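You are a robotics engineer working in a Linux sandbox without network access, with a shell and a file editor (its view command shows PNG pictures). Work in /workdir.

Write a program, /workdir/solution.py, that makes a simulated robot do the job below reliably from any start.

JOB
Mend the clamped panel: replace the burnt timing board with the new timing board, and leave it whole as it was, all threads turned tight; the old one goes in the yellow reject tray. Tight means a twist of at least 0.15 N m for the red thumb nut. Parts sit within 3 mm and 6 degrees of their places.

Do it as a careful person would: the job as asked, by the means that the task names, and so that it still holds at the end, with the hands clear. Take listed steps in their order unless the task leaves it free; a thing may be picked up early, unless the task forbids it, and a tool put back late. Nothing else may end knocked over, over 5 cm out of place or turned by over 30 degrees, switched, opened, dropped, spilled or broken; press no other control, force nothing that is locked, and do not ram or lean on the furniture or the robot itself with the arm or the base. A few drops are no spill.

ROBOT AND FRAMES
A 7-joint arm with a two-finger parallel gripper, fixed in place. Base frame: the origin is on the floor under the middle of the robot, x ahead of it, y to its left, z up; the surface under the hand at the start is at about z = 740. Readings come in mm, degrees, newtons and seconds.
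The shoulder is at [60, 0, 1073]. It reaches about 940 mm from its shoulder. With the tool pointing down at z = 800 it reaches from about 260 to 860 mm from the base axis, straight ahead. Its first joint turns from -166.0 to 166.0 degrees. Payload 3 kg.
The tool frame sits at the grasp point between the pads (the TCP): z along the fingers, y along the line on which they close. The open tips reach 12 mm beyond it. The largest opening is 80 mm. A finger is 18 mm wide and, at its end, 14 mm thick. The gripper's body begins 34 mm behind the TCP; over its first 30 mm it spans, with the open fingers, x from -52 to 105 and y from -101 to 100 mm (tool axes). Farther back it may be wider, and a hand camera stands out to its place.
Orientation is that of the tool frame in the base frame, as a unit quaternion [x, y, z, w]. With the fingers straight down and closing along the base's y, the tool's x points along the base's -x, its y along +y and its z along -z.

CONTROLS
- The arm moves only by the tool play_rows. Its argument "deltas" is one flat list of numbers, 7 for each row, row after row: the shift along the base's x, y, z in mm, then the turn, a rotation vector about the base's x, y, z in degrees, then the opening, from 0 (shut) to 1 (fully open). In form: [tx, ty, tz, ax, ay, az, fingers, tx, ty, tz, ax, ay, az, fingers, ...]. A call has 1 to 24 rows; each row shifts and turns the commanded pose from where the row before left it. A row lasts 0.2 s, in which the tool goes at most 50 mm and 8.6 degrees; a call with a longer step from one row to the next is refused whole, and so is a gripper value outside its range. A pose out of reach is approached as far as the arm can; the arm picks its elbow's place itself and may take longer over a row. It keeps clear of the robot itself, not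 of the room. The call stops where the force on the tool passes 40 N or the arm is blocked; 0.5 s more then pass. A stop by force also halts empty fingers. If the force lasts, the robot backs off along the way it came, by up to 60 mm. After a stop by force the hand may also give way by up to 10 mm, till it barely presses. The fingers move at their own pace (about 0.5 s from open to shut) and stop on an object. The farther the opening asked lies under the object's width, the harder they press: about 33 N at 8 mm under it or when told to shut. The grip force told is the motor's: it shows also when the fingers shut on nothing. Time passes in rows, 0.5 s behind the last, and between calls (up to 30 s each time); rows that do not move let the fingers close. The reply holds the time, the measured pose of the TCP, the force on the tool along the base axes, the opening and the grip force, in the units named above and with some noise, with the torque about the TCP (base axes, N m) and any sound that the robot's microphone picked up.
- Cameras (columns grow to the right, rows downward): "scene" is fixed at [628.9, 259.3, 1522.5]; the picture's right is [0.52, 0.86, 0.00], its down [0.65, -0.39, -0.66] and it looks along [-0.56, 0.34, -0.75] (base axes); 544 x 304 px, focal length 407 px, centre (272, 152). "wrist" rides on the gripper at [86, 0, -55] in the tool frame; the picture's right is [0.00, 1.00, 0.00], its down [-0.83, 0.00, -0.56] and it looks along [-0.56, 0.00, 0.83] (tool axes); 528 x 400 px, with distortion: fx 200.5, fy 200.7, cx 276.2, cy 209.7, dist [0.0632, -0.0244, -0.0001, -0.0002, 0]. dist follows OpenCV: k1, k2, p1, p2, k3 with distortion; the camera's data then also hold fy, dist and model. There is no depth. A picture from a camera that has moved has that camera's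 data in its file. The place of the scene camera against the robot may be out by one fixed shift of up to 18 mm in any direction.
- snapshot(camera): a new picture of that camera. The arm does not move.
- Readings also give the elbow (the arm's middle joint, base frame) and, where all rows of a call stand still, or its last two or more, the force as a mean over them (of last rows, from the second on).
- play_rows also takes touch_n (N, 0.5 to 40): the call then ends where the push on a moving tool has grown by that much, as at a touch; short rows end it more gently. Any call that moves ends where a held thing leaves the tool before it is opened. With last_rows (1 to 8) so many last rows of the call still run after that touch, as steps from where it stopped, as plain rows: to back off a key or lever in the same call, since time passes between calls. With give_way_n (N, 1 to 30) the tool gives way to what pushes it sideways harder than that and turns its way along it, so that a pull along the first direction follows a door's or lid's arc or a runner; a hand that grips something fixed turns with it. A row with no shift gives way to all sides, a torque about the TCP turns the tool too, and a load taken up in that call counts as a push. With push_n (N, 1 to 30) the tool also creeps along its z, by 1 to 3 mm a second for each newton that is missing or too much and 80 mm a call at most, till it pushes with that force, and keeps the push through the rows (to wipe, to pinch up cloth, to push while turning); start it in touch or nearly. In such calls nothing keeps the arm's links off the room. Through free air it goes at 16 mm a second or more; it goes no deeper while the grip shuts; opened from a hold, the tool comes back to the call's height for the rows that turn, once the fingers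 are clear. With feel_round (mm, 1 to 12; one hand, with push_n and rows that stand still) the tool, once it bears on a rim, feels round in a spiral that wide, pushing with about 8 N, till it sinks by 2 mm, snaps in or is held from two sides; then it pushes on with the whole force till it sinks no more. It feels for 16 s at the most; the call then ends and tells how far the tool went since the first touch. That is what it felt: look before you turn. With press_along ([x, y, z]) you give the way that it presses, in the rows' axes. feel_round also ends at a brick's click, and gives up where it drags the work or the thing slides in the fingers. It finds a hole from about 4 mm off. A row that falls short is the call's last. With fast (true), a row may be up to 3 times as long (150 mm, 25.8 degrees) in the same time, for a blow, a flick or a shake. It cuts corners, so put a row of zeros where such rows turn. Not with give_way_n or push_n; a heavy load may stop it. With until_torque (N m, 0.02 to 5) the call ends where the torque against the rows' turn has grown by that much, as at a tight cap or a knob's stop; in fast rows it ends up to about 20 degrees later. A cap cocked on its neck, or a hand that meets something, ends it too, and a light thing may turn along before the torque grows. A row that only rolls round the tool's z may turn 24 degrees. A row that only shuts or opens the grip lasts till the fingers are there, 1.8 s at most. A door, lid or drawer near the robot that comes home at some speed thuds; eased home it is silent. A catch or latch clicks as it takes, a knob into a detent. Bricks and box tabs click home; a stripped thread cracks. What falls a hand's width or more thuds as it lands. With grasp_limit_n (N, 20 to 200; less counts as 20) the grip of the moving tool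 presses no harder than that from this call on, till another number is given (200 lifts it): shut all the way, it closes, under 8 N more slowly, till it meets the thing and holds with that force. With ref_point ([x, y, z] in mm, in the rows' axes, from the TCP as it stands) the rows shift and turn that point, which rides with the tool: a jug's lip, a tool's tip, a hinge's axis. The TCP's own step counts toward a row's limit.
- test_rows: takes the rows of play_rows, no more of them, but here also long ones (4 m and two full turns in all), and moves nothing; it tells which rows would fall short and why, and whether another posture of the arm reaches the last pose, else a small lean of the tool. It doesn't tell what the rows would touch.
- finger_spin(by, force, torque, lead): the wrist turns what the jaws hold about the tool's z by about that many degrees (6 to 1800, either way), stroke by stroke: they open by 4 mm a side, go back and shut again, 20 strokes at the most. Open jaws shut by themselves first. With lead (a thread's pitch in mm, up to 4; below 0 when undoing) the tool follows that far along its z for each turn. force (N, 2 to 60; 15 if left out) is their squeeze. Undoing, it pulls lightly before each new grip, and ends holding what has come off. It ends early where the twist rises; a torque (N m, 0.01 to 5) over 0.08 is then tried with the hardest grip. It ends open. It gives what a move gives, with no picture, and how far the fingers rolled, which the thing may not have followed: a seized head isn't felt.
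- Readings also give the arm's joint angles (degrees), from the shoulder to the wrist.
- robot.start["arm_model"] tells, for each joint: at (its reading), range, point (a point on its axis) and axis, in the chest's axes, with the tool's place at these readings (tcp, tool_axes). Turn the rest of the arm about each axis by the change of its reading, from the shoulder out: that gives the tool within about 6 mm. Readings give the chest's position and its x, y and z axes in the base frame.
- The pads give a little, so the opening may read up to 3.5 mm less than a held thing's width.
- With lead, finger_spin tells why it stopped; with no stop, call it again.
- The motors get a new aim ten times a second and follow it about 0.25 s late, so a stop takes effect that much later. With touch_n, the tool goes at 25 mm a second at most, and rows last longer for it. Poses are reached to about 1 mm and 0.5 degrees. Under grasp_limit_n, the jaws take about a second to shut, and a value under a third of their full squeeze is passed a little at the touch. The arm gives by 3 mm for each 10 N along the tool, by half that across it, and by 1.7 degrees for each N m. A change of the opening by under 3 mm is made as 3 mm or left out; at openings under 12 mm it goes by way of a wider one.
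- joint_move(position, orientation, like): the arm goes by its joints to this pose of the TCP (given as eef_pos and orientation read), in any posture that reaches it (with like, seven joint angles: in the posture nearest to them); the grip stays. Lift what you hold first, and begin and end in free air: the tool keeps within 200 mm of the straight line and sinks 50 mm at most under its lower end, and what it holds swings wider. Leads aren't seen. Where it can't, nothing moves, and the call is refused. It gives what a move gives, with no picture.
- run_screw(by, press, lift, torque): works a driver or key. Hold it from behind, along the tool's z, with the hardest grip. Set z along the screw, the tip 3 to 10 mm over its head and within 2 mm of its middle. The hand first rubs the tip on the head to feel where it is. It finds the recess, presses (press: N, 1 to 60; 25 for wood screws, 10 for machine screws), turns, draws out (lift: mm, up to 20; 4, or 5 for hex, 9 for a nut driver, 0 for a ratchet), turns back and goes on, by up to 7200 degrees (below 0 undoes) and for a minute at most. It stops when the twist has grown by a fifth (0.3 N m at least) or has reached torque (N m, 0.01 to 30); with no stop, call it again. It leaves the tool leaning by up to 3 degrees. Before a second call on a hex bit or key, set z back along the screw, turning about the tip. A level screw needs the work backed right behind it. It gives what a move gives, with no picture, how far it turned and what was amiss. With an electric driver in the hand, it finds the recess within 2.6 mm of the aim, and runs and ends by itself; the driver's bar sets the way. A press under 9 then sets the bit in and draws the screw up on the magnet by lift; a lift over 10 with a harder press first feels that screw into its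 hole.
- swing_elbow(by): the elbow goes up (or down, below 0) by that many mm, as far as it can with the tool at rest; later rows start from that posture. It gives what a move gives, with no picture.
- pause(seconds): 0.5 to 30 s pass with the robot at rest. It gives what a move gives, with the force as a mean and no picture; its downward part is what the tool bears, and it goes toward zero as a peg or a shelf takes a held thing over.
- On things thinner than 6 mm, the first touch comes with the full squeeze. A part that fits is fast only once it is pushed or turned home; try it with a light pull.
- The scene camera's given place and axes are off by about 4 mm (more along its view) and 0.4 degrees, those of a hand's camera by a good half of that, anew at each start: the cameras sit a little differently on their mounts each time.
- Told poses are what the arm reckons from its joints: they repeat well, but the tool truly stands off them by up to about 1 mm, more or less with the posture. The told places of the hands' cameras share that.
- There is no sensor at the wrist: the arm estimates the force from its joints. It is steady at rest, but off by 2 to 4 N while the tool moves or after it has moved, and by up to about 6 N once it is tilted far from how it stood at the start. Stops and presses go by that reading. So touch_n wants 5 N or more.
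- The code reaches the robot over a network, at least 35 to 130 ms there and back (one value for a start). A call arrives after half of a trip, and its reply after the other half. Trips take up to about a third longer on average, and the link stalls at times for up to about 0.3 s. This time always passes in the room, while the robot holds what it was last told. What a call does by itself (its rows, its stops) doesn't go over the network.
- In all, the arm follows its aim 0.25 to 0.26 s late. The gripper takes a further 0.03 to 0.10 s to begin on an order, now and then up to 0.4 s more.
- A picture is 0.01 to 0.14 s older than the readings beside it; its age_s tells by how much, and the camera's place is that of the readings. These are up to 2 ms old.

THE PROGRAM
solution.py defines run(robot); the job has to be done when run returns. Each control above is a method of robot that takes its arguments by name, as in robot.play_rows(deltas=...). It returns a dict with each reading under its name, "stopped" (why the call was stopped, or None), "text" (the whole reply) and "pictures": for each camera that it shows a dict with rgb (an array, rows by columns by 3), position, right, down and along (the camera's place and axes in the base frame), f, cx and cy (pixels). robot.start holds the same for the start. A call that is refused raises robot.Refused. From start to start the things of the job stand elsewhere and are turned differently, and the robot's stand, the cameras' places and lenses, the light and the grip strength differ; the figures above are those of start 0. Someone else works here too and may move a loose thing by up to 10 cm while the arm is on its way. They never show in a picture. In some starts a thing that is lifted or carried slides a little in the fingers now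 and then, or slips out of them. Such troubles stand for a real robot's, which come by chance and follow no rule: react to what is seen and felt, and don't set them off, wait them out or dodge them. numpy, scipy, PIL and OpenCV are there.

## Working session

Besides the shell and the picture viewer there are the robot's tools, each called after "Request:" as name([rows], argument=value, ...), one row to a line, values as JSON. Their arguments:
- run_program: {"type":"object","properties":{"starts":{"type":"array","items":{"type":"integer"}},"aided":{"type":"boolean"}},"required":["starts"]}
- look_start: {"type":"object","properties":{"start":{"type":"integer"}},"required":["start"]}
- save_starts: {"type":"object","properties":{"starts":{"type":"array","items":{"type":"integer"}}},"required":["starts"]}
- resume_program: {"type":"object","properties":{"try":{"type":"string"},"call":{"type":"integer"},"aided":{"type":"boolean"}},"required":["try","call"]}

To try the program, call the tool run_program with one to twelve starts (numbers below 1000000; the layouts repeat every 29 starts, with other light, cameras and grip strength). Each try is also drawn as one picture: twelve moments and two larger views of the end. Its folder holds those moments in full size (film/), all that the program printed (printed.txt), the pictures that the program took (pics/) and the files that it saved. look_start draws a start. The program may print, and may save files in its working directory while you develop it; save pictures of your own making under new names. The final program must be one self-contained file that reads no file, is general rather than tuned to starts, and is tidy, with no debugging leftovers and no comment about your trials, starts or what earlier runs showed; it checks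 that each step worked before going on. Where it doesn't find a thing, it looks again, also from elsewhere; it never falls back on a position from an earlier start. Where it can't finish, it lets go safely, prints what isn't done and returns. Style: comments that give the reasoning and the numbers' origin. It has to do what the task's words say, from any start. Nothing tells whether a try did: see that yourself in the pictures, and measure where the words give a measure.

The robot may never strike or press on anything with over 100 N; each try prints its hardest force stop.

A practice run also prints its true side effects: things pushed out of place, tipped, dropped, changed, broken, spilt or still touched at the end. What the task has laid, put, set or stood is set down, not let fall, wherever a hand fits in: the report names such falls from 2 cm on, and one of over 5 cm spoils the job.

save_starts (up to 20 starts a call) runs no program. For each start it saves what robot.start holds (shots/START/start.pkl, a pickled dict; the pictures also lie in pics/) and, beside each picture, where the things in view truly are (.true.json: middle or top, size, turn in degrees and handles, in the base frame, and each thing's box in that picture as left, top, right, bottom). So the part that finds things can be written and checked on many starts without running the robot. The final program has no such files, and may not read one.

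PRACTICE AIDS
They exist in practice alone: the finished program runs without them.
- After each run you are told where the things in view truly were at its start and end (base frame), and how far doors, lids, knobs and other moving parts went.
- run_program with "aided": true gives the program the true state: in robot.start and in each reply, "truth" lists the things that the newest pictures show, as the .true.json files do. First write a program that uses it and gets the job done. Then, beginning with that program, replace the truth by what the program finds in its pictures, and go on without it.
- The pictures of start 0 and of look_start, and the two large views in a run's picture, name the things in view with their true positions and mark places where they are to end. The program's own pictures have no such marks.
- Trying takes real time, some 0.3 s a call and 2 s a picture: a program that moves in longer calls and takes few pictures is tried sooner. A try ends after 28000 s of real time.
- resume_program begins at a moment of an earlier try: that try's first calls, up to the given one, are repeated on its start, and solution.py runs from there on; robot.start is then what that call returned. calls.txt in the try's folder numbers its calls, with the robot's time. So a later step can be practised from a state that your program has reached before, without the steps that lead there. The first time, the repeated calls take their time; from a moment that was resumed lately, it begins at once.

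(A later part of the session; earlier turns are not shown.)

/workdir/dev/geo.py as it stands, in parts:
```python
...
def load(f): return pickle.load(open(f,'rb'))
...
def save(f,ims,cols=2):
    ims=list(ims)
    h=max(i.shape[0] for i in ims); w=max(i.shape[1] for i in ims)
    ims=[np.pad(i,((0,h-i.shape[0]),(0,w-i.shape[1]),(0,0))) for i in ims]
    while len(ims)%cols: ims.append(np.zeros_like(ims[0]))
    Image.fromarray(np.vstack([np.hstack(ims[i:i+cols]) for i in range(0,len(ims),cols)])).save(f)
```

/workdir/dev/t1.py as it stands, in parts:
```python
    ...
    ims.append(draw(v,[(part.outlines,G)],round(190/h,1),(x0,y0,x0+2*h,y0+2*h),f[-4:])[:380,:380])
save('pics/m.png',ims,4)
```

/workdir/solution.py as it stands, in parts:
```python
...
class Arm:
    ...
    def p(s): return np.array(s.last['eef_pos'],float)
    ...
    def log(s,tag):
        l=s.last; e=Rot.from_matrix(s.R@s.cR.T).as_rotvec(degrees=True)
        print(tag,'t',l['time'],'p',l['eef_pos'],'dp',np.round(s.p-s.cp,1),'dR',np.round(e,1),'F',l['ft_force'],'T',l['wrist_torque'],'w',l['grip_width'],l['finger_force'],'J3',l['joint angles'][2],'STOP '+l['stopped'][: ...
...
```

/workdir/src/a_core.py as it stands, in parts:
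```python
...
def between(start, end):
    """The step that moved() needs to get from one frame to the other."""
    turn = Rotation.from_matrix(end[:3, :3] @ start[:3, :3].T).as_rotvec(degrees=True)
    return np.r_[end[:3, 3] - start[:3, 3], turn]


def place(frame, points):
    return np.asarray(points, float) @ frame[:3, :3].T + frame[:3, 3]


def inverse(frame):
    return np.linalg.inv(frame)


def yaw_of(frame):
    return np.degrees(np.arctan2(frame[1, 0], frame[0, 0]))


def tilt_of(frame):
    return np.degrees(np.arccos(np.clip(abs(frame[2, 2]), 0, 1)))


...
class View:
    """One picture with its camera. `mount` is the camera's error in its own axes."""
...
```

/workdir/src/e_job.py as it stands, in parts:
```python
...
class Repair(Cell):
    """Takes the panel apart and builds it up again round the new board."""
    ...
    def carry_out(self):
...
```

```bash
        bare = bare * (labels == np.argmax(np.bincount(labels[strip], bare[strip])))
        self.bare = bare
        # The part with its open fingers, and 7 mm round them, has to lie on bare bench.
        yaw = part.side - yaw_of(grasp.tool)
        fingers = hand_points(grasp.opening)
        outline = place(pose(yaw=yaw), np.vstack([part.points(), place(grasp.tool, fingers[fingers[:, 2] > -10])]))
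        low, high = outline[:, :2].min(0) - 7, outline[:, :2].max(0) + 7
        size = np.ceil((high - low) / cell).astype(int)
        fits = cv2.erode(bare, np.ones(size[::-1], np.uint8), anchor=tuple((-low / cell).astype(int).tolist()),
                         borderValue=0) > 0
        spots = []
        for i in np.argsort(np.hypot(x[fits] - part.parking[0], y[fits] - part.parking[1])):
            frame = self.panel @ pose(x[fits][i], y[fits][i], 0, yaw)
            if all(np.linalg.norm(frame[:2, 3] - spot[:2, 3]) > 35 for spot in spots) \
                    and self.clearance(frame @ grasp.tool, grasp.opening, 5) > -0.1:
                spots.append(frame)
                if len(spots) == 3:
                    break
        if not spots:
            raise GiveUp(f"there is no room to lay the {part.name} down")
        return spots
E
cat > src/e_job.py <<'E'


# ---------------------------------------------------------------- the job

PITCH = 0.8         # mm a turn, of the studs' thread
STROKE = 90.0       # degrees; farther round, a finger would meet the heat sink
STROKE_ENDS = (-45.0, 45.0)
TIGHT = 0.3         # N m: twice what is asked, since the torque reading scatters by 0.1


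class Repair(Cell):
    """Takes the panel apart and builds it up again round the new board."""

    def __init__(self, robot):
        self.nuts = [thumb_nut(side + " thumb nut") for side in ("right", "left")]
        self.links = [cable_link(side + " cable link") for side in ("right", "left")]
        self.cover, self.tray = shield_cover(), reject_tray()
        self.old_board = timing_board("burnt timing board", "green")
        self.new_board = timing_board("new timing board", "blue")
        super().__init__(robot, self.nuts + self.links + [self.cover, self.tray, self.old_board, self.new_board])
        for side, nut, link in zip(SIDES, self.nuts, self.links):
            nut.home, link.home = pose(STUD_X * side, 0, 50), pose(30 * side, -39.8, 35)
            nut.side, link.side = -90, 0
        self.cover.home, self.cover.side = pose(0, 0, 33), -90
        self.old_board.home = self.new_board.home = pose(0, 0, 31.1)
        self.old_board.side, self.new_board.side = -90, 0
        self.nuts[0].parking, self.nuts[1].parking = (20, -135), (20, -215)
        self.cover.parking = (-75, -150)
        self.links[0].parking = self.links[1].parking = (60, -160)
        self.strokes = {}

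    def steps(self):
        return ([("find the panel and the parts", self.take_stock)]
                + [(f"take off the {nut.name}", lambda nut=nut: self.remove_nut(nut)) for nut in self.nuts]
                + [(f"take off the {part.name}", lambda part=part: self.remove(part))
                   for part in [self.cover] + self.links]
                + [("lay the burnt board in the reject tray", self.reject_board),
                   ("fit the new timing board", self.fit_board)]
                + [(f"plug in the {link.name}", lambda link=link: self.fit_link(link)) for link in self.links[::-1]]
                + [("put the shield cover on", self.fit_cover)]
                + [(f"tighten the {nut.name}", lambda nut=nut: self.fit_nut(nut)) for nut in self.nuts[::-1]])

    def take_stock(self):
        outlines = PANEL_OUTLINES + [ring(STUD_X * side, 0, 64, 12.5, "red", 24, wall=None) for side in SIDES]
        view = self.find_panel(outlines)
        for part in self.nuts + [self.cover]:
            part.frame = self.panel @ part.home
        self.survey(outlines, view)
        for part in self.nuts + self.links + [self.cover, self.old_board]:
            part.frame = self.panel @ part.home
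        for part, height in ((self.new_board, 18), (self.tray, 0)):
            self.discover(part, height)

    def discover(self, part, height):
        """Looks for a part on the bench round the panel."""
        for x, y in ((170, -140), (300, -140), (-170, -140), (0, -200), (-300, -140)):
            view = self.look_from(self.over(x, y, 210, -90))
            part.frame = self.panel @ pose(x, y + 60, height)
            part.frame = self.recognise(view, part, 280)
            if part.frame is not None:
                return
        raise GiveUp(f"the {part.name} wasn't found")

    def at_home(self, part):
        """How far a part was last seen from its place (mm, at its farthest corner)."""
        home = self.panel @ part.home
        if not part.period:
            return np.linalg.norm(part.frame[:3, 3] - home[:3, 3])
        return min(np.linalg.norm(place(part.frame @ pose(yaw=turn), part.corners()) - place(home, part.corners()),
                                  axis=1).max() for turn in range(0, 360, part.period))

    # ------------------------------------------------------------ taking apart

    def draw_off(self):
        """Lifts the held part straight up, clear of the studs or sockets."""
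        arm = self.arm
        height = self.raised(arm.aim)[2, 3]
        for _ in range(4):
            if not arm.shift(height - arm.aim[2, 3], 4, touch_n=14):
                return
        raise GiveUp(f"the {self.held.name} is stuck")

    def park(self, spots):
        if not any(self.set_down(spot) for spot in spots):
            raise GiveUp(f"the {self.held.name} can't be laid down")

    def remove(self, part):
        spots = self.free_spots(part, part.grasps[0])
        self.pick(part)
        self.draw_off()
        self.park(spots)

    def stroke_back(self, nut, way):
        """Opens and rolls the hand back to the start of a stroke (way 1 undoes, -1 does up)."""
        arm = self.arm
        turn = wrap(yaw_of(self.panel) - way * STROKE / 2 - yaw_of(arm.aim))
        arm.held_width = None
        arm.play([STILL] + [[0, 0, 0, 0, 0, turn / 4]] * 4, [nut.grasps[0].opening] * 5)

    def stroke(self, nut, way, rows=4, **options):
        """Shuts on the nut and turns it, following its thread. Tells whether the turn was stopped."""
        arm = self.arm
        row = np.array([0, 0, PITCH / 360, 0, 0, 1]) * way * STROKE / rows
        stopped = arm.play([STILL] + [row] * rows, [0] * (rows + 1), **options)
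        if abs(arm.width - nut.grasps[0].width) > 3:
            raise Mishap("the nut isn't between the fingers")
        return stopped

    def remove_nut(self, nut):
        arm, grasp = self.arm, nut.grasps[0]
        spots = self.free_spots(nut, grasp)
        if self.at_home(nut) > 8:
            self.pick(nut)
            self.draw_off()
            return self.park(spots)
        tool = self.panel @ nut.home @ pose(yaw=-STROKE / 2) @ grasp.tool
        near = moved(tool, [0, 0, 20, 0, 0, 0])
        self.travel(near, grasp.opening)
        arm.settle(near)
        if arm.lower(tool[2, 3] + 0.3) > tool[2, 3] + 2.5:
            raise Mishap("the fingers came down on something")
        for count in range(1, 61):
            self.stroke(nut, 1)
            # The stud stands 11 mm over the cover, its last 6 mm a plain lead-in. So the nut can't
            # be free within five turns; then a light pull (7 N) after each stroke tells.
            if count >= 20:
                height = arm.tool[2, 3]
                arm.play([[0, 0, 1.5, 0, 0, 0]] * 2 + [STILL] * 2)
                if arm.tool[2, 3] - height > 1.8:
                    break
                arm.shift(-3)
            self.stroke_back(nut, 1)
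        else:
            raise GiveUp(f"the {nut.name} doesn't come off")
        self.strokes[nut] = count
        nut.frame = arm.tool @ inverse(grasp.tool)
        self.close_on(nut, grasp)
        self.draw_off()
        self.park(spots)

    def reject_board(self):
        self.pick(self.old_board)
        self.draw_off()
        self.locate(self.tray)
        self.check_hold()
        turn = min((90, 270), key=lambda turn: abs(wrap(yaw_of(self.tray.frame) + turn - yaw_of(self.panel) - 90)))
        floor = pose(*self.tray.frame[:2, 3], self.panel[2, 3] + 4, yaw_of(self.tray.frame) + turn)
        if not self.set_down(floor @ pose(0, 10)):
            raise GiveUp("the burnt board doesn't go into the tray")

    # ------------------------------------------------------------ building up

    def line_up(self, home, height):
        """Holds the part that high over its place. The part and the panel are taken from one and
        the same picture, so that the arm's own errors drop out. Gives the tool's pose at home."""
        arm, part = self.arm, self.held
        lift = [0, 0, height, 0, 0, 0]
        self.travel(moved(self.tool_for(self.panel @ home), lift))
        view, slide = self.check_hold()
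        view.blank(place(arm.tool @ self.in_hand, part.corners()))
        panel = fit([view], PANEL_OUTLINES, self.panel, ON_STUDS, (4, 2.5))[0]
        tool = self.tool_for(panel @ home)
        self.dbg = between(self.panel, panel), slide
        arm.follow([moved(tool, lift)], 5)
        arm.settle(moved(tool, lift))
        return tool

    def thread_on(self, home, height, depth):
        """Lowers the held part over the studs till it is within `depth` of its place."""
        arm = self.arm
        for attempt in range(4):
            tool = self.line_up(home, height)
            if arm.lower(tool[2, 3] - 5) < tool[2, 3] + depth:
                return
            if attempt:
                arm.play([STILL] * 4, push_n=8, feel_round=2 + attempt)
                arm.aim = arm.tool
                if arm.lower(tool[2, 3] - 5) < tool[2, 3] + depth:
                    return
            arm.shift(tool[2, 3] + height - arm.aim[2, 3], 5)
        raise GiveUp(f"the {self.held.name} doesn't go over the studs")

    def fit_board(self):
        board = self.new_board
        self.pick(board)
        self.draw_off()
        self.thread_on(board.home, 35, 8)
        self.let_go(self.grasp.width + 9)
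        board.frame = self.panel @ board.home
        self.locate(board)
        if self.at_home(board) > 2.2:
            raise Mishap("it doesn't sit in its place")

    def fit_link(self, link):
        arm = self.arm
        self.pick(link)
        self.draw_off()
        for attempt in range(5):
            tool = self.line_up(link.home, 8)
            arm.follow([moved(arm.aim, np.r_[place(pose(yaw=yaw_of(self.panel)), ((0, 1, -1, 2, -2)[attempt], 0, 0)), 0, 0, 0])])
            arm.lower(tool[2, 3] - 3, 1.5)
            if arm.heard("snap"):
                break
            arm.play([[0, 0, -0.5, 0, 0, 0]] * 24, touch_n=22)
            if arm.heard("snap"):
                break
            arm.shift(8, 4)
        else:
            raise GiveUp(f"the {link.name} doesn't snap in")
        self.let_go()
        link.frame = self.panel @ link.home
        self.locate(link)
        if self.at_home(link) > 2.2:
            raise Mishap("it doesn't sit in its place")

    def fit_cover(self):
        cover = self.cover
        self.pick(cover)
        self.draw_off()
        self.thread_on(cover.home, 33, 4)
        self.let_go()
        cover.frame = self.panel @ cover.home
        self.locate(cover)
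        if self.at_home(cover) > 4:
            raise Mishap("it doesn't sit in its place")

    def fit_nut(self, nut):
        arm = self.arm
        self.pick(nut)
        self.draw_off()
        self.thread_on(nut.home @ pose(0, 0, 5, STROKE / 2), 12, 2.5)
        arm.shift(-1.5)
        arm.held_width = None
        for count in range(1, 61):
            if self.stroke(nut, -1, until_torque=TIGHT):
                self.stroke_back(nut, -1)
                if self.stroke(nut, -1, 12, until_torque=TIGHT):
                    break
            self.stroke_back(nut, -1)
        else:
            raise GiveUp(f"the {nut.name} doesn't get tight")
        self.let_go()
        nut.frame = self.panel @ nut.home

    # ------------------------------------------------------------ the whole

    def recover(self):
        """Gets the empty hand clear after a mishap."""
        if self.held:
            self.held.frame = self.arm.tool @ self.in_hand
            self.held.frame = pose(*self.held.frame[:2, 3], self.ground(self.held.frame[None, :3, 3], 0)[0], yaw_of(self.held.frame))
            self.held = None
        self.arm.held_width = None
        self.arm.shift(30)

    def carry_out(self):
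        steps = self.steps()
        for index, (name, step) in enumerate(steps):
            try:
                for attempt in range(5):
                    try:
                        step()
                        break
                    except Mishap as mishap:
                        print(f"{name}: {mishap}; trying again")
                        self.recover()
                else:
                    raise GiveUp("it went wrong five times")
            except GiveUp as reason:
                print(f"Stopped: {reason}. Not done: " + "; ".join(name for name, _ in steps[index:]))
                return
            print("Done:", name)
        self.travel(self.over(0, -100, 200, -90), 80)


def run(robot):
    Repair(robot).carry_out()
E
python - <<'E'
s=open('/workdir/src/a_core.py').read()
s=s.replace("import cv2\n","import itertools\n\nimport cv2\n",1)
s=s.replace('''    def shows(self, pixels):''','''    def on_level(self, pixels, z):
        """Where the sight lines of these pixels meet the height z (those that do)."""
        lens = np.array([[self.focal[0], 0, self.centre[0]], [0, self.focal[1], self.centre[1]], [0, 0, 1]])
        if not len(pixels):
            return np.zeros((0, 3))
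        flat = cv2.undistortPoints(np.array(pixels, float)[:, None], lens, self.dist)[:, 0]
        rays = np.column_stack([flat, np.ones(len(flat))]) @ self.camera[:3, :3].T
        rays = rays[rays[:, 2] < -0.05]
        return self.camera[:3, 3] + rays * (z - self.camera[2, 3]) / rays[:, 2:]

    def shows(self, pixels):''')
s=s.replace('''since neighbours err alike
''','''since neighbours err alike
GOOD_FIT = 0.5    # share of an outline that has to be met; shade and other parts hide some of it
''')
open('/workdir/src/a_core.py','w').write(s)
s=open('/workdir/src/b_parts.py').read()
s=s.replace('''    def __init__(self, x, y, z, yaw, opening, width):
        self.tool, self.opening, self.width = pose(x, y, z, yaw) @ DOWN, opening, width
''','''    def __init__(self, x, y, z, yaw, opening, width, by_touch=False):
        self.tool, self.opening, self.width = pose(x, y, z, yaw) @ DOWN, opening, width
        self.by_touch = by_touch
''').replace("14.1, -90, 38, 30.8)","14.1, -90, 38, 30.8, True)")
open('/workdir/src/b_parts.py','w').write(s)
E
cat > dev/t3.py <<'E'
exec(open('/workdir/dev/lib.py').read())
import time
for s in range(20):
    st=pickle.load(open(f'shots/{s}/start.pkl','rb'))
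    T=[t for c in('scene','wrist') for t in json.load(open(f'shots/{s}/pics/000_{c}.true.json'))['things'] if t['name']=='shield cover'][0]
    F=pose(*T['centre'][:2],740,T['yaw'])@pose(0,22)
    out=[]; t0=time.time()
    for v in(View(st['pictures']['scene']),mkview(f'shots/{s}/pics/000_wrist.png')):
        sc,G=guess_panel(v); out.append((round(sc,1),None if G is None else np.round(between(F,G)[[0,1,5]]).tolist()))
    print(s,out,round(time.time()-t0,2))
E
python dev/t3.py
```

```text
0 [(np.float64(8.0), [-13.0, 8.0, 0.0]), (np.float64(7.9), [5.0, -5.0, -1.0])] 0.12
1 [(np.float64(7.7), [24.0, -2.0, -0.0]), (np.float64(8.0), [3.0, 2.0, 0.0])] 0.07
2 [(np.float64(7.1), [49.0, 7.0, 1.0]), (np.float64(4.0), [-6.0, 1.0, -0.0])] 0.06
3 [(np.float64(4.4), [-23.0, 39.0, -1.0]), (np.float64(7.0), [-4.0, -3.0, 0.0])] 0.05
4 [(np.float64(4.0), [-23.0, 32.0, -0.0]), (0.0, None)] 0.05
5 [(np.float64(8.0), [-2.0, 10.0, -1.0]), (np.float64(7.0), [0.0, 4.0, 1.0])] 0.06
6 [(np.float64(8.0), [-18.0, 7.0, 0.0]), (np.float64(8.0), [-1.0, 2.0, 0.0])] 0.05
7 [(np.float64(7.9), [-8.0, 5.0, -0.0]), (np.float64(5.6), [-1.0, -0.0, -0.0])] 0.06
8 [(np.float64(4.8), [25.0, 25.0, 1.0]), (np.float64(2.3), [386.0, 112.0, -167.0])] 0.05
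9 [(np.float64(8.0), [-18.0, 12.0, 0.0]), (np.float64(8.0), [-4.0, -2.0, -0.0])] 0.07
10 [(np.float64(4.5), [-37.0, 21.0, 0.0]), (np.float64(5.8), [-3.0, -0.0, -0.0])] 0.06
11 [(np.float64(3.3), [-49.0, 42.0, 0.0]), (np.float64(8.0), [2.0, -4.0, -0.0])] 0.06
12 [(np.float64(4.2), [-27.0, 35.0, -1.0]), (np.float64(8.0), [-5.0, -4.0, 0.0])] 0.06
13 [(np.float64(5.3), [27.0, 45.0, 2.0]), (np.float64(6.0), [-1.0, -1.0, 0.0])] 0.06
14 [(np.float64(8.0), [5.0, 9.0, 0.0]), (np.float64(4.0), [-4.0, 0.0, -0.0])] 0.06
15 [(np.float64(6.8), [-29.0, 25.0, -1.0]), (np.float64(5.0), [-3.0, -2.0, -0.0])] 0.06
16 [(np.float64(4.4), [-13.0, 1.0, 1.0]), (np.float64(8.0), [-2.0, -0.0, 0.0])] 0.06
17 [(np.float64(3.4), [-43.0, 25.0, 1.0]), (np.float64(2.0), [805.0, 93.0, -28.0])] 0.06
18 [(np.float64(8.0), [-0.0, 8.0, -0.0]), (np.float64(4.0), [-2.0, -4.0, -1.0])] 0.07
19 [(np.float64(8.0), [3.0, 2.0, -0.0]), (np.float64(2.0), [196.0, 48.0, -82.0])] 0.07
```

```bash
cd /workdir; cat > dev/log.py <<'E'


# ================= development layer =================
import pickle, json, traceback, os
np.set_printoptions(precision=2,suppress=True,linewidth=200)
_L=[]; _REC=[]; _VIEWS={}
def L(*a): _L.append(f"[{len(_REC)} {_REC[-1][2].get('time',0) if _REC else 0:.0f}s] "+' '.join(str(x) for x in a))
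def _f(F): return np.r_[F[:3,3],yaw_of(F),tilt_of(F)]
class _Rec:
    def __init__(s,robot,replay=None,upto=0):
        s.r=robot; s.old=[]; s.dir=replay
        if replay:
            d=pickle.load(open(replay+'/rec.pkl','rb')); s.old=d['rec'][:upto]; s.start=d['start']
        else: s.start=robot.start
        s.Refused=getattr(robot,'Refused',Exception)
    def __getattr__(s,name):
        def call(**k):
            n=len(_REC)
            if n<len(s.old):
                nm,_,r=s.old[n]
                assert nm==name,(n,nm,name)
                r=dict(r); 
                if r.get('pictures'):
                    r['pictures']={c:dict(p,rgb=cv2.imdecode(p['png'],1)) for c,p in r['pictures'].items()}
            else: r=getattr(s.r,name)(**k)
            q=dict(r); q['pictures']={c:dict({a:b for a,b in p.items() if a!='rgb'},png=p['png'] if 'png' in p else cv2.imencode('.png',np.ascontiguousarray(p['rgb']))[1]) for c,p in (r.get('pictures') or {}).items()}
            _REC.append((name,k,q))
            if name=='play_rows':
                h=[x for x in r['text'].split('\n') if x.startswith('heard')]
                o={a:b for a,b in k.items() if a!='deltas'}
                if r['stopped'] or h or 'feel_round' in k: L('   .',o,'p',r['eef_pos'],'F',r['ft_force'],'Tz',r['wrist_torque'][2],'w',r['grip_width'],(r['stopped'] or '')[:110],h, r['text'][:300].replace('\n',' ') if 'feel_round' in k else '')
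            return r
        return call
def _truth(part):
    key={'nut':'red thumb nut','link':'amber cable link','cover':'shield cover'}.get(part.name.split()[-1],part.name)
    for nm,k,r in _REC[::-1]:
        if nm=='snapshot':
            c=place(part.frame if part is not _CELL[0].held else _CELL[0].arm.tool@_CELL[0].in_hand,(part.blocks[0][0],part.blocks[0][1],part.top/2))
            T=[t for t in r.get('truth') or [] if key in t['name'] and 'centre' in t]
            if not T: return ''
            t=min(T,key=lambda t:np.linalg.norm(c-t['centre'])); return f"| est-true {c-t['centre']} true yaw {t['yaw']} tilt {t.get('tilt')}"
_CELL=[None]
def _wrap(cls,name,after):
    f=getattr(cls,name)
    def g(self,*a,**k):
        r=f(self,*a,**k); after(self,r,*a,**k); return r
    setattr(cls,name,g)
_fit=fit
def fit(views,outlines,frame,slack,*a,**k):
    r=_fit(views,outlines,frame,slack,*a,**k); L('      fit',len(views),'n',len(outlines),outlines[0].tint,'d',between(frame,r[0]),'q %.2f'%r[1]); return r
def _look(s,v): _VIEWS[len(_REC)]=dict(mount=s.mount.copy(),tool=s.arm.tool,w=s.arm.width,panel=s.panel,parts={p.name:(p.frame if p is not s.held else s.arm.tool@s.in_hand) for p in s.parts})
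_wrap(Cell,'look',_look)
_wrap(Cell,'survey',lambda s,r,*a: L('survey panel',_f(s.panel),'mount',s.mount))
_wrap(Cell,'locate',lambda s,r,p: L('located',p.name,_f(inverse(s.panel)@p.frame),_truth(p)))
_wrap(Cell,'close_on',lambda s,r,p,g: L('holds',p.name,'w',s.arm.width,'in_hand',s.in_hand[:3,3],'sight',s.first_sight[:3,3],_truth(p)))
_wrap(Cell,'check_hold',lambda s,r: L('hold check',s.held.name,'slide %.1f'%r[1],'in_hand',s.in_hand[:3,3],_truth(s.held)))
_wrap(Repair,'line_up',lambda s,r,*a: L('lined up; tool home',_f(r),'err',between(s.arm.tool,r)[[0,1,3,4,5]]))
_wrap(Arm,'lower',lambda s,r,h,*a: L('   lower to %.1f reached %.1f'%(h,r),'xy',s.tool[:2,3],'F',s.force))
def _fs(s,r,p,g):
    L('spots',p.name,[np.round((inverse(s.panel)@x)[:2,3]).tolist() for x in r])
    if hasattr(s,'bare'): cv2.imwrite('bare_%d.png'%len(_REC),s.bare*255)
_wrap(Cell,'free_spots',_fs)
_print=print
def print(*a): L('>>>',*a); (_print(*a) if not str(a[0]).startswith('Done') else None)
REPLAY=None
def run(robot):
    rec=_Rec(robot,*REPLAY) if REPLAY else _Rec(robot)
    try:
        job=Repair(rec); _CELL[0]=job; job.carry_out(); _print('end; strokes',list(job.strokes.values()))
    except Exception:
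        L(traceback.format_exc()); _print(traceback.format_exc()[-900:])
    finally:
        open('log.txt','w').write('\n'.join(_L)+'\n')
        pickle.dump(dict(start=rec.start,rec=_REC,views=_VIEWS),open('rec.pkl','wb'))
E
cat > dev/mk.sh <<'E'
#!/bin/bash
# mk.sh [trydir upto]  -> dev build ; mk.sh final -> clean build
cd /workdir
if [ "$1" = final ]; then cat src/*.py > solution.py; else
cat src/*.py dev/log.py > solution.py
[ -n "$1" ] && echo "REPLAY=('/workdir/runs/$1',$2)" >> solution.py
fi
python -m pyflakes solution.py 2>/dev/null | grep -v redefinition; python -c "import ast;ast.parse(open('/workdir/solution.py').read())"
E
chmod +x dev/mk.sh; dev/mk.sh
```

```text
(no output)
```

Request:
run_program(starts=[0], aided=true)

```text
start 0: the program ran to its end; ended at 375 s after 238 calls; force stops 0; side effects: none; picture: runs/014_start0/film.png
truly, at the start (base frame, mm): new timing board middle [318.0, 466.0, 761.0], turned -12.0 degrees; shield cover middle [80.0, 591.0, 789.0], turned 0.0 degrees; red thumb nut middle [33.0, 613.0, 797.0], turned 0.0 degrees; red thumb nut middle [127.0, 613.0, 797.0], turned 0.0 degrees; yellow reject tray top [320.0, 633.0, 744.0], turned -180.0 degrees; board rest middle [318.0, 466.0, 749.0], turned -12.0 degrees
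truly, at the end (base frame, mm): new timing board middle [318.0, 466.0, 761.0], turned -12.0 degrees; shield cover middle [4.0, 441.0, 755.0], turned 0.0 degrees; amber cable link middle [179.0, 453.0, 744.0], turned 0.0 degrees; amber cable link middle [140.0, 453.0, 744.0], turned 0.0 degrees; red thumb nut middle [100.0, 398.0, 747.0], turned -98.0 degrees; red thumb nut middle [100.0, 479.0, 747.0], turned -112.0 degrees; burnt timing board middle [177.0, 606.0, 770.0], turned 43.0 degrees; yellow reject tray top [320.0, 633.0, 744.0], turned -180.0 degrees; yellow reject tray middle [320.0, 633.0, 751.0], turned 0.0 degrees; board rest middle [318.0, 466.0, 749.0], turned -12.0 degrees; timing board leaflet middle [155.0, 863.0, 873.0], turned 2.0 degrees; small brown carton left top flap middle [530.0, 603.0, 748.0], turned to 0.0 degrees (shut 90.0, open 0.0); small brown carton left wall middle [530.0, 523.0, 748.0], turned to 2.0 degrees (shut 90.0, open 0.0); timing board box middle [515.0, 708.0, 754.0], turned 3.0 degrees; small brown carton front top flap middle [565.0, 607.0, 742.0], turned to 0.0 degrees (shut 90.0, open 0.0)
truly, parts that move: small brown carton left wall turns from 90 (shut) to 0 (open) degrees: 2 at the start, 2 to 2 on the way, 2 at the end; small brown carton left top flap turns from 90 (shut) to 0 (open) degrees: 0 at the start, 0 to 0 on the way, 0 at the end; small brown carton left bottom flap turns from 90 (shut) to 0 (open) degrees: 0 at the start, 0 to 0 on the way, 0 at the end; small brown carton front bottom flap turns from 90 (shut) to 0 (open) degrees: 0 at the start, 0 to 0 on the way, 0 at the end; small brown carton front top flap turns from 90 (shut) to 0 (open) degrees: 0 at the start, 0 to 0 on the way, 0 at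 the end
take off the shield cover: it slipped out of the fingers; trying again
lay the burnt board in the reject tray: it slipped out of the fingers; trying again
Stopped: the burnt timing board wasn't found. Not done: lay the burnt board in the reject tray; fit the new timing board; plug in the left cable link; plug in the right cable link; put the shield cover on; tighten the left thumb nut; tighten the right thumb nut
end; strokes [24, 24]
```

```bash
cd /workdir; grep -v "      fit" runs/014_start0/log.txt | cut -c1-230
```

```text
[16 24s]    . {'touch_n': 7.0} p [81.5, 600.5, 817.0] F [0.2, -2.3, 0.4] Tz -0.01 w 0.0 stopped in row 10: the force on the tool changed by as much as was asked; the commanded pose now lies on the r [] 
[17 26s]    . {'touch_n': 7.0} p [81.5, 600.4, 817.0] F [0.4, -1.9, 0.0] Tz -0.02 w 0.0 stopped in row 4: the force on the tool changed by as much as was asked; the commanded pose now lies on the ro [] 
[17 26s]    lower to 805.3 reached 817.0 xy [ 81.5 600.4] F [ 0.4 -1.9  0. ]
[18 26s] survey panel [ 81.2  612.04 739.99  -0.24   0.07] mount [ 0.26  0.24 -1.97 -0.08 -0.    0.13]
[21 0s] >>> Done: find the panel and the parts
[23 0s] spots right thumb nut [[20.0, -134.0], [30.0, -168.0], [-6.0, -158.0]]
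[25 36s]    lower to 804.3 reached 804.0 xy [127.1 611.6] F [-0.2 -1.  -0.5]
[83 0s] holds right thumb nut w 23.6 in_hand [-0.    0.32 14.  ] sight [-0.35  0.32 14.03] | est-true [0.95 0.07 0.2 ] true yaw 23.0 tilt 0
[86 147s]    . {'touch_n': 7.0} p [100.5, 477.9, 754.5] F [-0.4, -0.8, 0.1] Tz 0.1 w 23.6 stopped in row 11: the force on the tool changed by as much as was asked; the commanded pose now lies on the r [] 
[86 147s]    lower to 748.1 reached 754.5 xy [100.5 477.9] F [-0.4 -0.8  0.1]
[88 149s] >>> Done: take off the right thumb nut
[90 0s] spots left thumb nut [[20.0, -216.0], [10.0, -182.0], [46.0, -192.0]]
[93 156s]    lower to 804.2 reached 805.1 xy [ 34.1 613. ] F [ 0.8 -1.7 -0.2]
[151 0s] holds left thumb nut w 24.8 in_hand [ 0.    0.04 14.  ] sight [-0.05  0.04 14.12] | est-true [ 0.96 -0.2  -0.2 ] true yaw 8.0 tilt 0
[154 266s]    . {'touch_n': 7.0} p [99.8, 397.0, 754.6] F [0.8, -1.5, -0.8] Tz 0.09 w 24.8 stopped in row 11: the force on the tool changed by as much as was asked; the commanded pose now lies on the r [] 
[154 266s]    lower to 748.2 reached 754.6 xy [ 99.8 397. ] F [ 0.8 -1.5 -0.8]
[156 268s] >>> Done: take off the left thumb nut
[158 0s] spots shield cover [[-74.0, -150.0], [-76.0, -186.0]]
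[160 0s] located shield cover [-0.52  0.23 32.27  0.11  1.34] | est-true [ 0.58 -1.05 -0.24] true yaw 0.0 tilt 3
[164 277s]    lower to 803.3 reached 802.6 xy [ 81. 599.] F [ 0.8 -1.7 -0.9]
[166 0s] holds shield cover w 29.7 in_hand [-13.34  -0.4   29.49] sight [-13.34  -0.4   29.49] | est-true [ 1.36 -1.32  0.4 ] true yaw 0.0 tilt 3
[167 280s]    . {'touch_n': 14} p [81.1, 598.4, 835.4] F [-0.2, -2.5, -0.7] Tz -0.03 w 0.0 stopped in row 9: the held thing left the tool; the commanded pose is now the measured one [] 
[167 280s] >>> take off the shield cover: it slipped out of the fingers; trying again
[170 0s] spots shield cover [[-76.0, -150.0], [-66.0, -184.0]]
[172 0s] located shield cover [-0.08  0.21 32.9  -0.12  1.66] | est-true [ 0.89 -1.16  0.27] true yaw 0.0 tilt 3
[176 290s]    lower to 803.8 reached 803.8 xy [ 81.1 599.1] F [ 0.1 -0.4  0.1]
[178 0s] holds shield cover w 29.7 in_hand [-13.19  -0.44  30.46] sight [-13.19  -0.44  30.46] | est-true [ 0.34 -1.29  0.5 ] true yaw 0.0 tilt 3
[181 299s]    . {'touch_n': 7.0} p [4.2, 450.1, 771.2] F [-0.4, -1.0, 0.1] Tz 0.01 w 29.7 stopped in row 12: the force on the tool changed by as much as was asked; the commanded pose now lies on the r [] 
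[181 299s]    lower to 765.0 reached 771.2 xy [  4.2 450.1] F [-0.4 -1.   0.1]
[183 301s] >>> Done: take off the shield cover
[185 0s] spots right cable link [[60.0, -160.0], [84.0, -186.0], [94.0, -150.0]]
[187 0s] located right cable link [ 30.27 -39.91  36.34  -0.09   0.53] | est-true [ 1.24 -0.99  0.7 ] true yaw 0.0 tilt 0
[192 312s]    lower to 790.6 reached 790.6 xy [110.9 572.6] F [ 0.5 -1.   0.4]
[194 0s] holds right cable link w 30.1 in_hand [-0.29  0.53 15.53] sight [-0.28  0.53 15.34] | est-true [ 0.91 -0.96 -0.53] true yaw 0.0 tilt 0
[195 315s]    . {'touch_n': 14} p [111.8, 572.1, 818.9] F [-0.9, -1.3, -1.4] Tz -0.12 w 30.1  ['heard: pop'] 
[197 321s]    . {'touch_n': 7.0} p [140.2, 452.6, 756.4] F [0.2, -1.2, -0.5] Tz 0.1 w 30.1 stopped in row 11: the force on the tool changed by as much as was asked; the commanded pose now lies on the r [] 
[198 322s]    . {'touch_n': 7.0} p [140.2, 452.5, 756.4] F [0.8, -1.3, -0.6] Tz 0.04 w 30.1 stopped in row 2: the force on the tool changed by as much as was asked; the commanded pose now lies on the ro [] 
[198 322s]    lower to 749.7 reached 756.4 xy [140.2 452.5] F [ 0.8 -1.3 -0.6]
[200 324s] >>> Done: take off the right cable link
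[202 0s] spots left cable link [[100.0, -160.0], [100.0, -196.0], [132.0, -176.0]]
[204 0s] located left cable link [-29.62 -40.08  36.39  -0.1    0.25] | est-true [ 1.38 -0.89  0.7 ] true yaw 0.0 tilt 0
[208 336s]    lower to 791.1 reached 791.1 xy [ 50.8 571.9] F [-0.4 -1.3  0.7]
[210 0s] holds left cable link w 30.1 in_hand [ 0.26  0.44 15.54] sight [ 1.17  0.44 15.44] | est-true [ 1.28 -1.12  0.05] true yaw 0.0 tilt 0
[211 339s]    . {'touch_n': 14} p [51.3, 572.6, 819.0] F [0.4, -2.2, -1.6] Tz -0.01 w 30.1  ['heard: pop'] 
[213 345s]    . {'touch_n': 7.0} p [179.3, 452.1, 756.4] F [-0.4, -1.7, 0.4] Tz -0.06 w 30.1 stopped in row 11: the force on the tool changed by as much as was asked; the commanded pose now lies on the r [] 
[214 346s]    . {'touch_n': 7.0} p [179.4, 452.2, 756.2] F [0.6, -1.1, -0.1] Tz -0.1 w 30.1 stopped in row 2: the force on the tool changed by as much as was asked; the commanded pose now lies on the ro [] 
[214 346s]    lower to 749.8 reached 756.2 xy [179.4 452.2] F [ 0.6 -1.1 -0.1]
[216 348s] >>> Done: take off the left cable link
[218 0s] located burnt timing board [-0.6   0.26 31.78  0.24  1.71] | est-true [ 0.59 -0.73 -1.02] true yaw 0.0 tilt 0
[222 357s]    . {'touch_n': 7.0} p [110.9, 584.3, 785.0] F [-0.1, -0.4, 1.3] Tz 0.07 w 39.1 stopped in row 8: the force on the tool changed by as much as was asked; the commanded pose now lies on the ro [] 
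[222 357s]    lower to 781.9 reached 785.0 xy [110.9 584.3] F [-0.1 -0.4  1.3]
[225 0s] holds burnt timing board w 30.8 in_hand [-28.83  29.57  13.36] sight [-28.83  29.57  13.36] | est-true [ 0.98 -0.7  -0.64] true yaw 0.0 tilt 0
[227 364s]    . {} p [227.6, 617.5, 847.5] F [-0.3, -1.9, 0.1] Tz -0.02 w 0.0 stopped in row 11: the held thing left the tool; the commanded pose is now the measured one [] 
[227 364s] >>> lay the burnt board in the reject tray: it slipped out of the fingers; trying again
[238 0s] >>> Stopped: the burnt timing board wasn't found. Not done: lay the burnt board in the reject tray; fit the new timing board; plug in the left cable link; plug in the right cable link; put the shield cover on; tighten the
```

View /workdir/runs/014_start0/film.png

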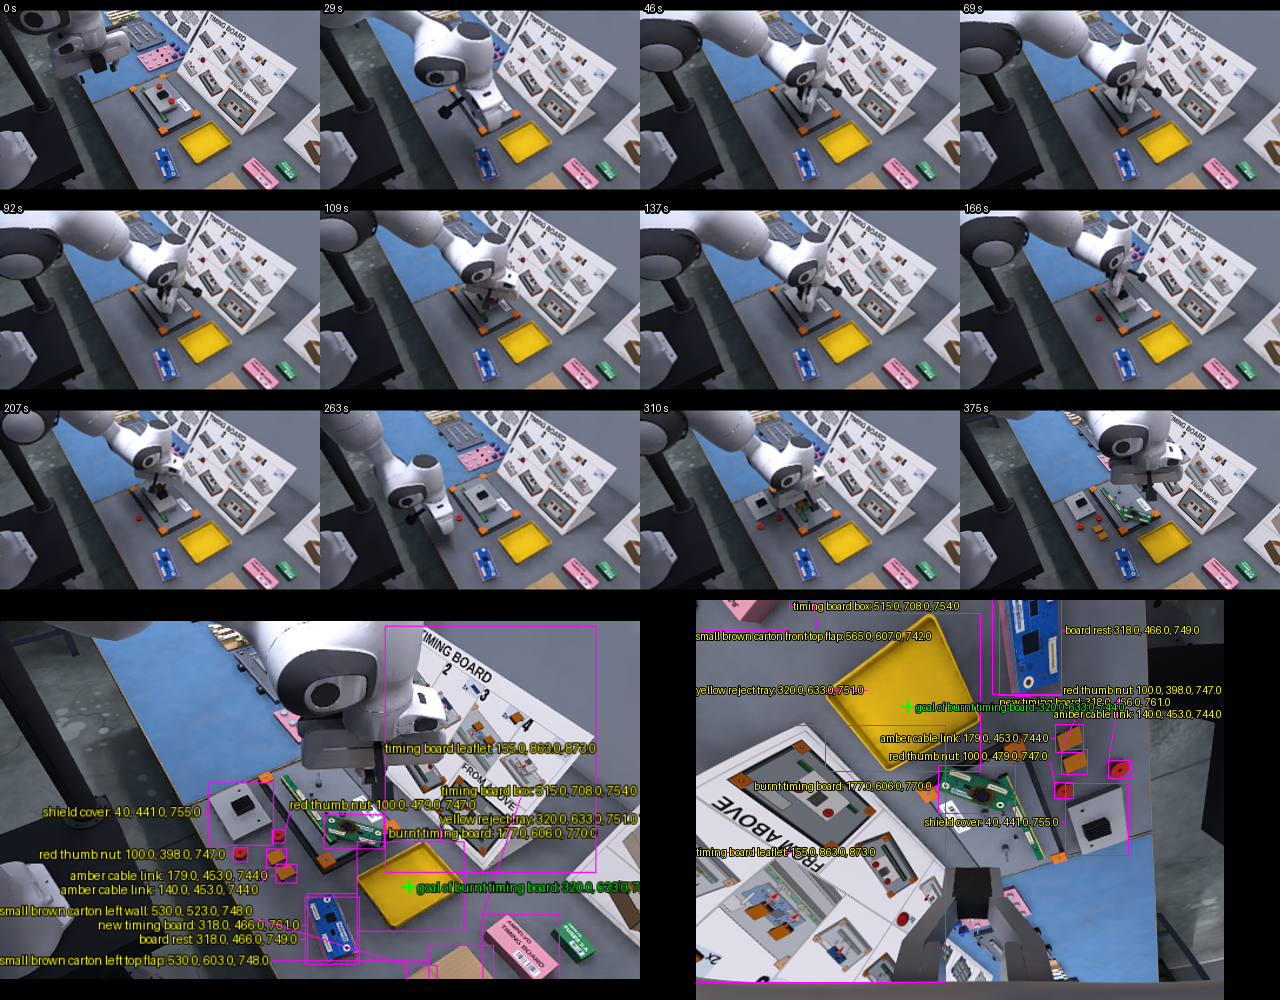

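```bash
cd /workdir; cat >> dev/lib.py <<'E'
class Try:
    def __init__(s,name):
        d=pickle.load(open(f'/workdir/runs/{name}/rec.pkl','rb')); s.rec=d['rec']; s.views=d['views']; s.start=d['start']
    def view(s,n,mount=None):
        p=s.rec[n-1][2]['pictures']['wrist']; m=s.views[n]
        return View(dict(p,rgb=cv2.imdecode(p['png'],1)),m['mount'] if mount is None else mount,m['tool'],m['w'])
    def truth(s,n): return s.rec[n-1][2].get('truth')
    def between(s,a,b): return [n for n in s.views if a<=n<=b]
E
cat > dev/show.py <<'E'
exec(open('/workdir/dev/lib.py').read())
# show.py try from to [scale cols]
t=Try(sys.argv[1]); ns=t.between(int(sys.argv[2]),int(sys.argv[3])); sc=float(sys.argv[4]) if len(sys.argv)>4 else .75
ims=[]
for n in ns:
    im=cv2.resize((255*(t.view(n).rgb/255)**.8).astype(np.uint8),None,fx=sc,fy=sc,interpolation=cv2.INTER_AREA if sc<1 else cv2.INTER_CUBIC); cv2.putText(im,str(n),(4,16),0,.6,(0,255,0),2); ims.append(im)
save('pics/m.png',ims,int(sys.argv[5]) if len(sys.argv)>5 else 4)
E
python dev/show.py 014_start0 224 238 0.9 3; sed -n '/^\[227/,$p' runs/014_start0/log.txt | cut -c1-150; python - <<'E'
import cv2,glob,numpy as np
cv2.imwrite('/workdir/pics/b.png',np.vstack([np.pad(cv2.imread(f,0)[::-1],2,constant_values=128) for f in sorted(glob.glob('/workdir/runs/014_start0/bare*'),key=lambda s:int(s.split('_')[-1][:-4]))]))
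E
```

```text
[227 364s]    . {} p [227.6, 617.5, 847.5] F [-0.3, -1.9, 0.1] Tz -0.02 w 0.0 stopped in row 11: the held thing left the tool; the commanded pose is n
[227 364s] >>> lay the burnt board in the reject tray: it slipped out of the fingers; trying again
[230 0s]       fit 1 n 5 green d [-3.22 -0.04 -0.46 -0.17  0.13 -1.61] q 0.07
[230 0s]       fit 1 n 5 green d [-2.67  1.29 -6.68 -2.45  0.65 -5.29] q 0.20
[230 0s]       fit 1 n 5 green d [ 1.58  0.62  8.32  4.2  -6.38 -2.25] q 0.26
[232 0s]       fit 1 n 5 green d [-0.42 -3.17 -0.74 -0.11  0.14  6.09] q 0.23
[232 0s]       fit 1 n 5 green d [-5.92 -2.68  2.09 -2.16  1.73  1.04] q 0.39
[232 0s]       fit 1 n 5 green d [-4.62 -0.52 -3.47 -6.11 10.02  2.06] q 0.32
[234 0s]       fit 1 n 5 green d [-1.65  0.84 -0.85 -3.49  1.22  1.92] q 0.27
[234 0s]       fit 1 n 5 green d [  0.91   3.45 -10.85  -6.98  -4.59   1.53] q 0.34
[234 0s]       fit 1 n 5 green d [-0.73  1.77  2.99 -2.61  3.65  1.61] q 0.30
[236 0s]       fit 1 n 5 green d [-4.28 -1.54  0.68  0.49 -0.81  0.52] q 0.24
[236 0s]       fit 1 n 5 green d [-2.2   5.48  8.89  1.78 -5.76  2.18] q 0.24
[236 0s]       fit 1 n 5 green d [ 1.69  9.23 13.28  4.43 -5.56  2.97] q 0.22
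[238 0s]       fit 1 n 5 green d [ 0.36 -3.55  0.65  0.27 -0.38  6.09] q 0.28
[238 0s]       fit 1 n 5 green d [-13.55  -5.35  -4.58   0.43  -4.91  -1.41] q 0.44
[238 0s]       fit 1 n 5 green d [-0.72 -3.17  2.14 -4.9   0.24  5.26] q 0.18
[238 0s] >>> Stopped: the burnt timing board wasn't found. Not done: lay the burnt board in the reject tray; fit the new timing board; plug in the lef
```

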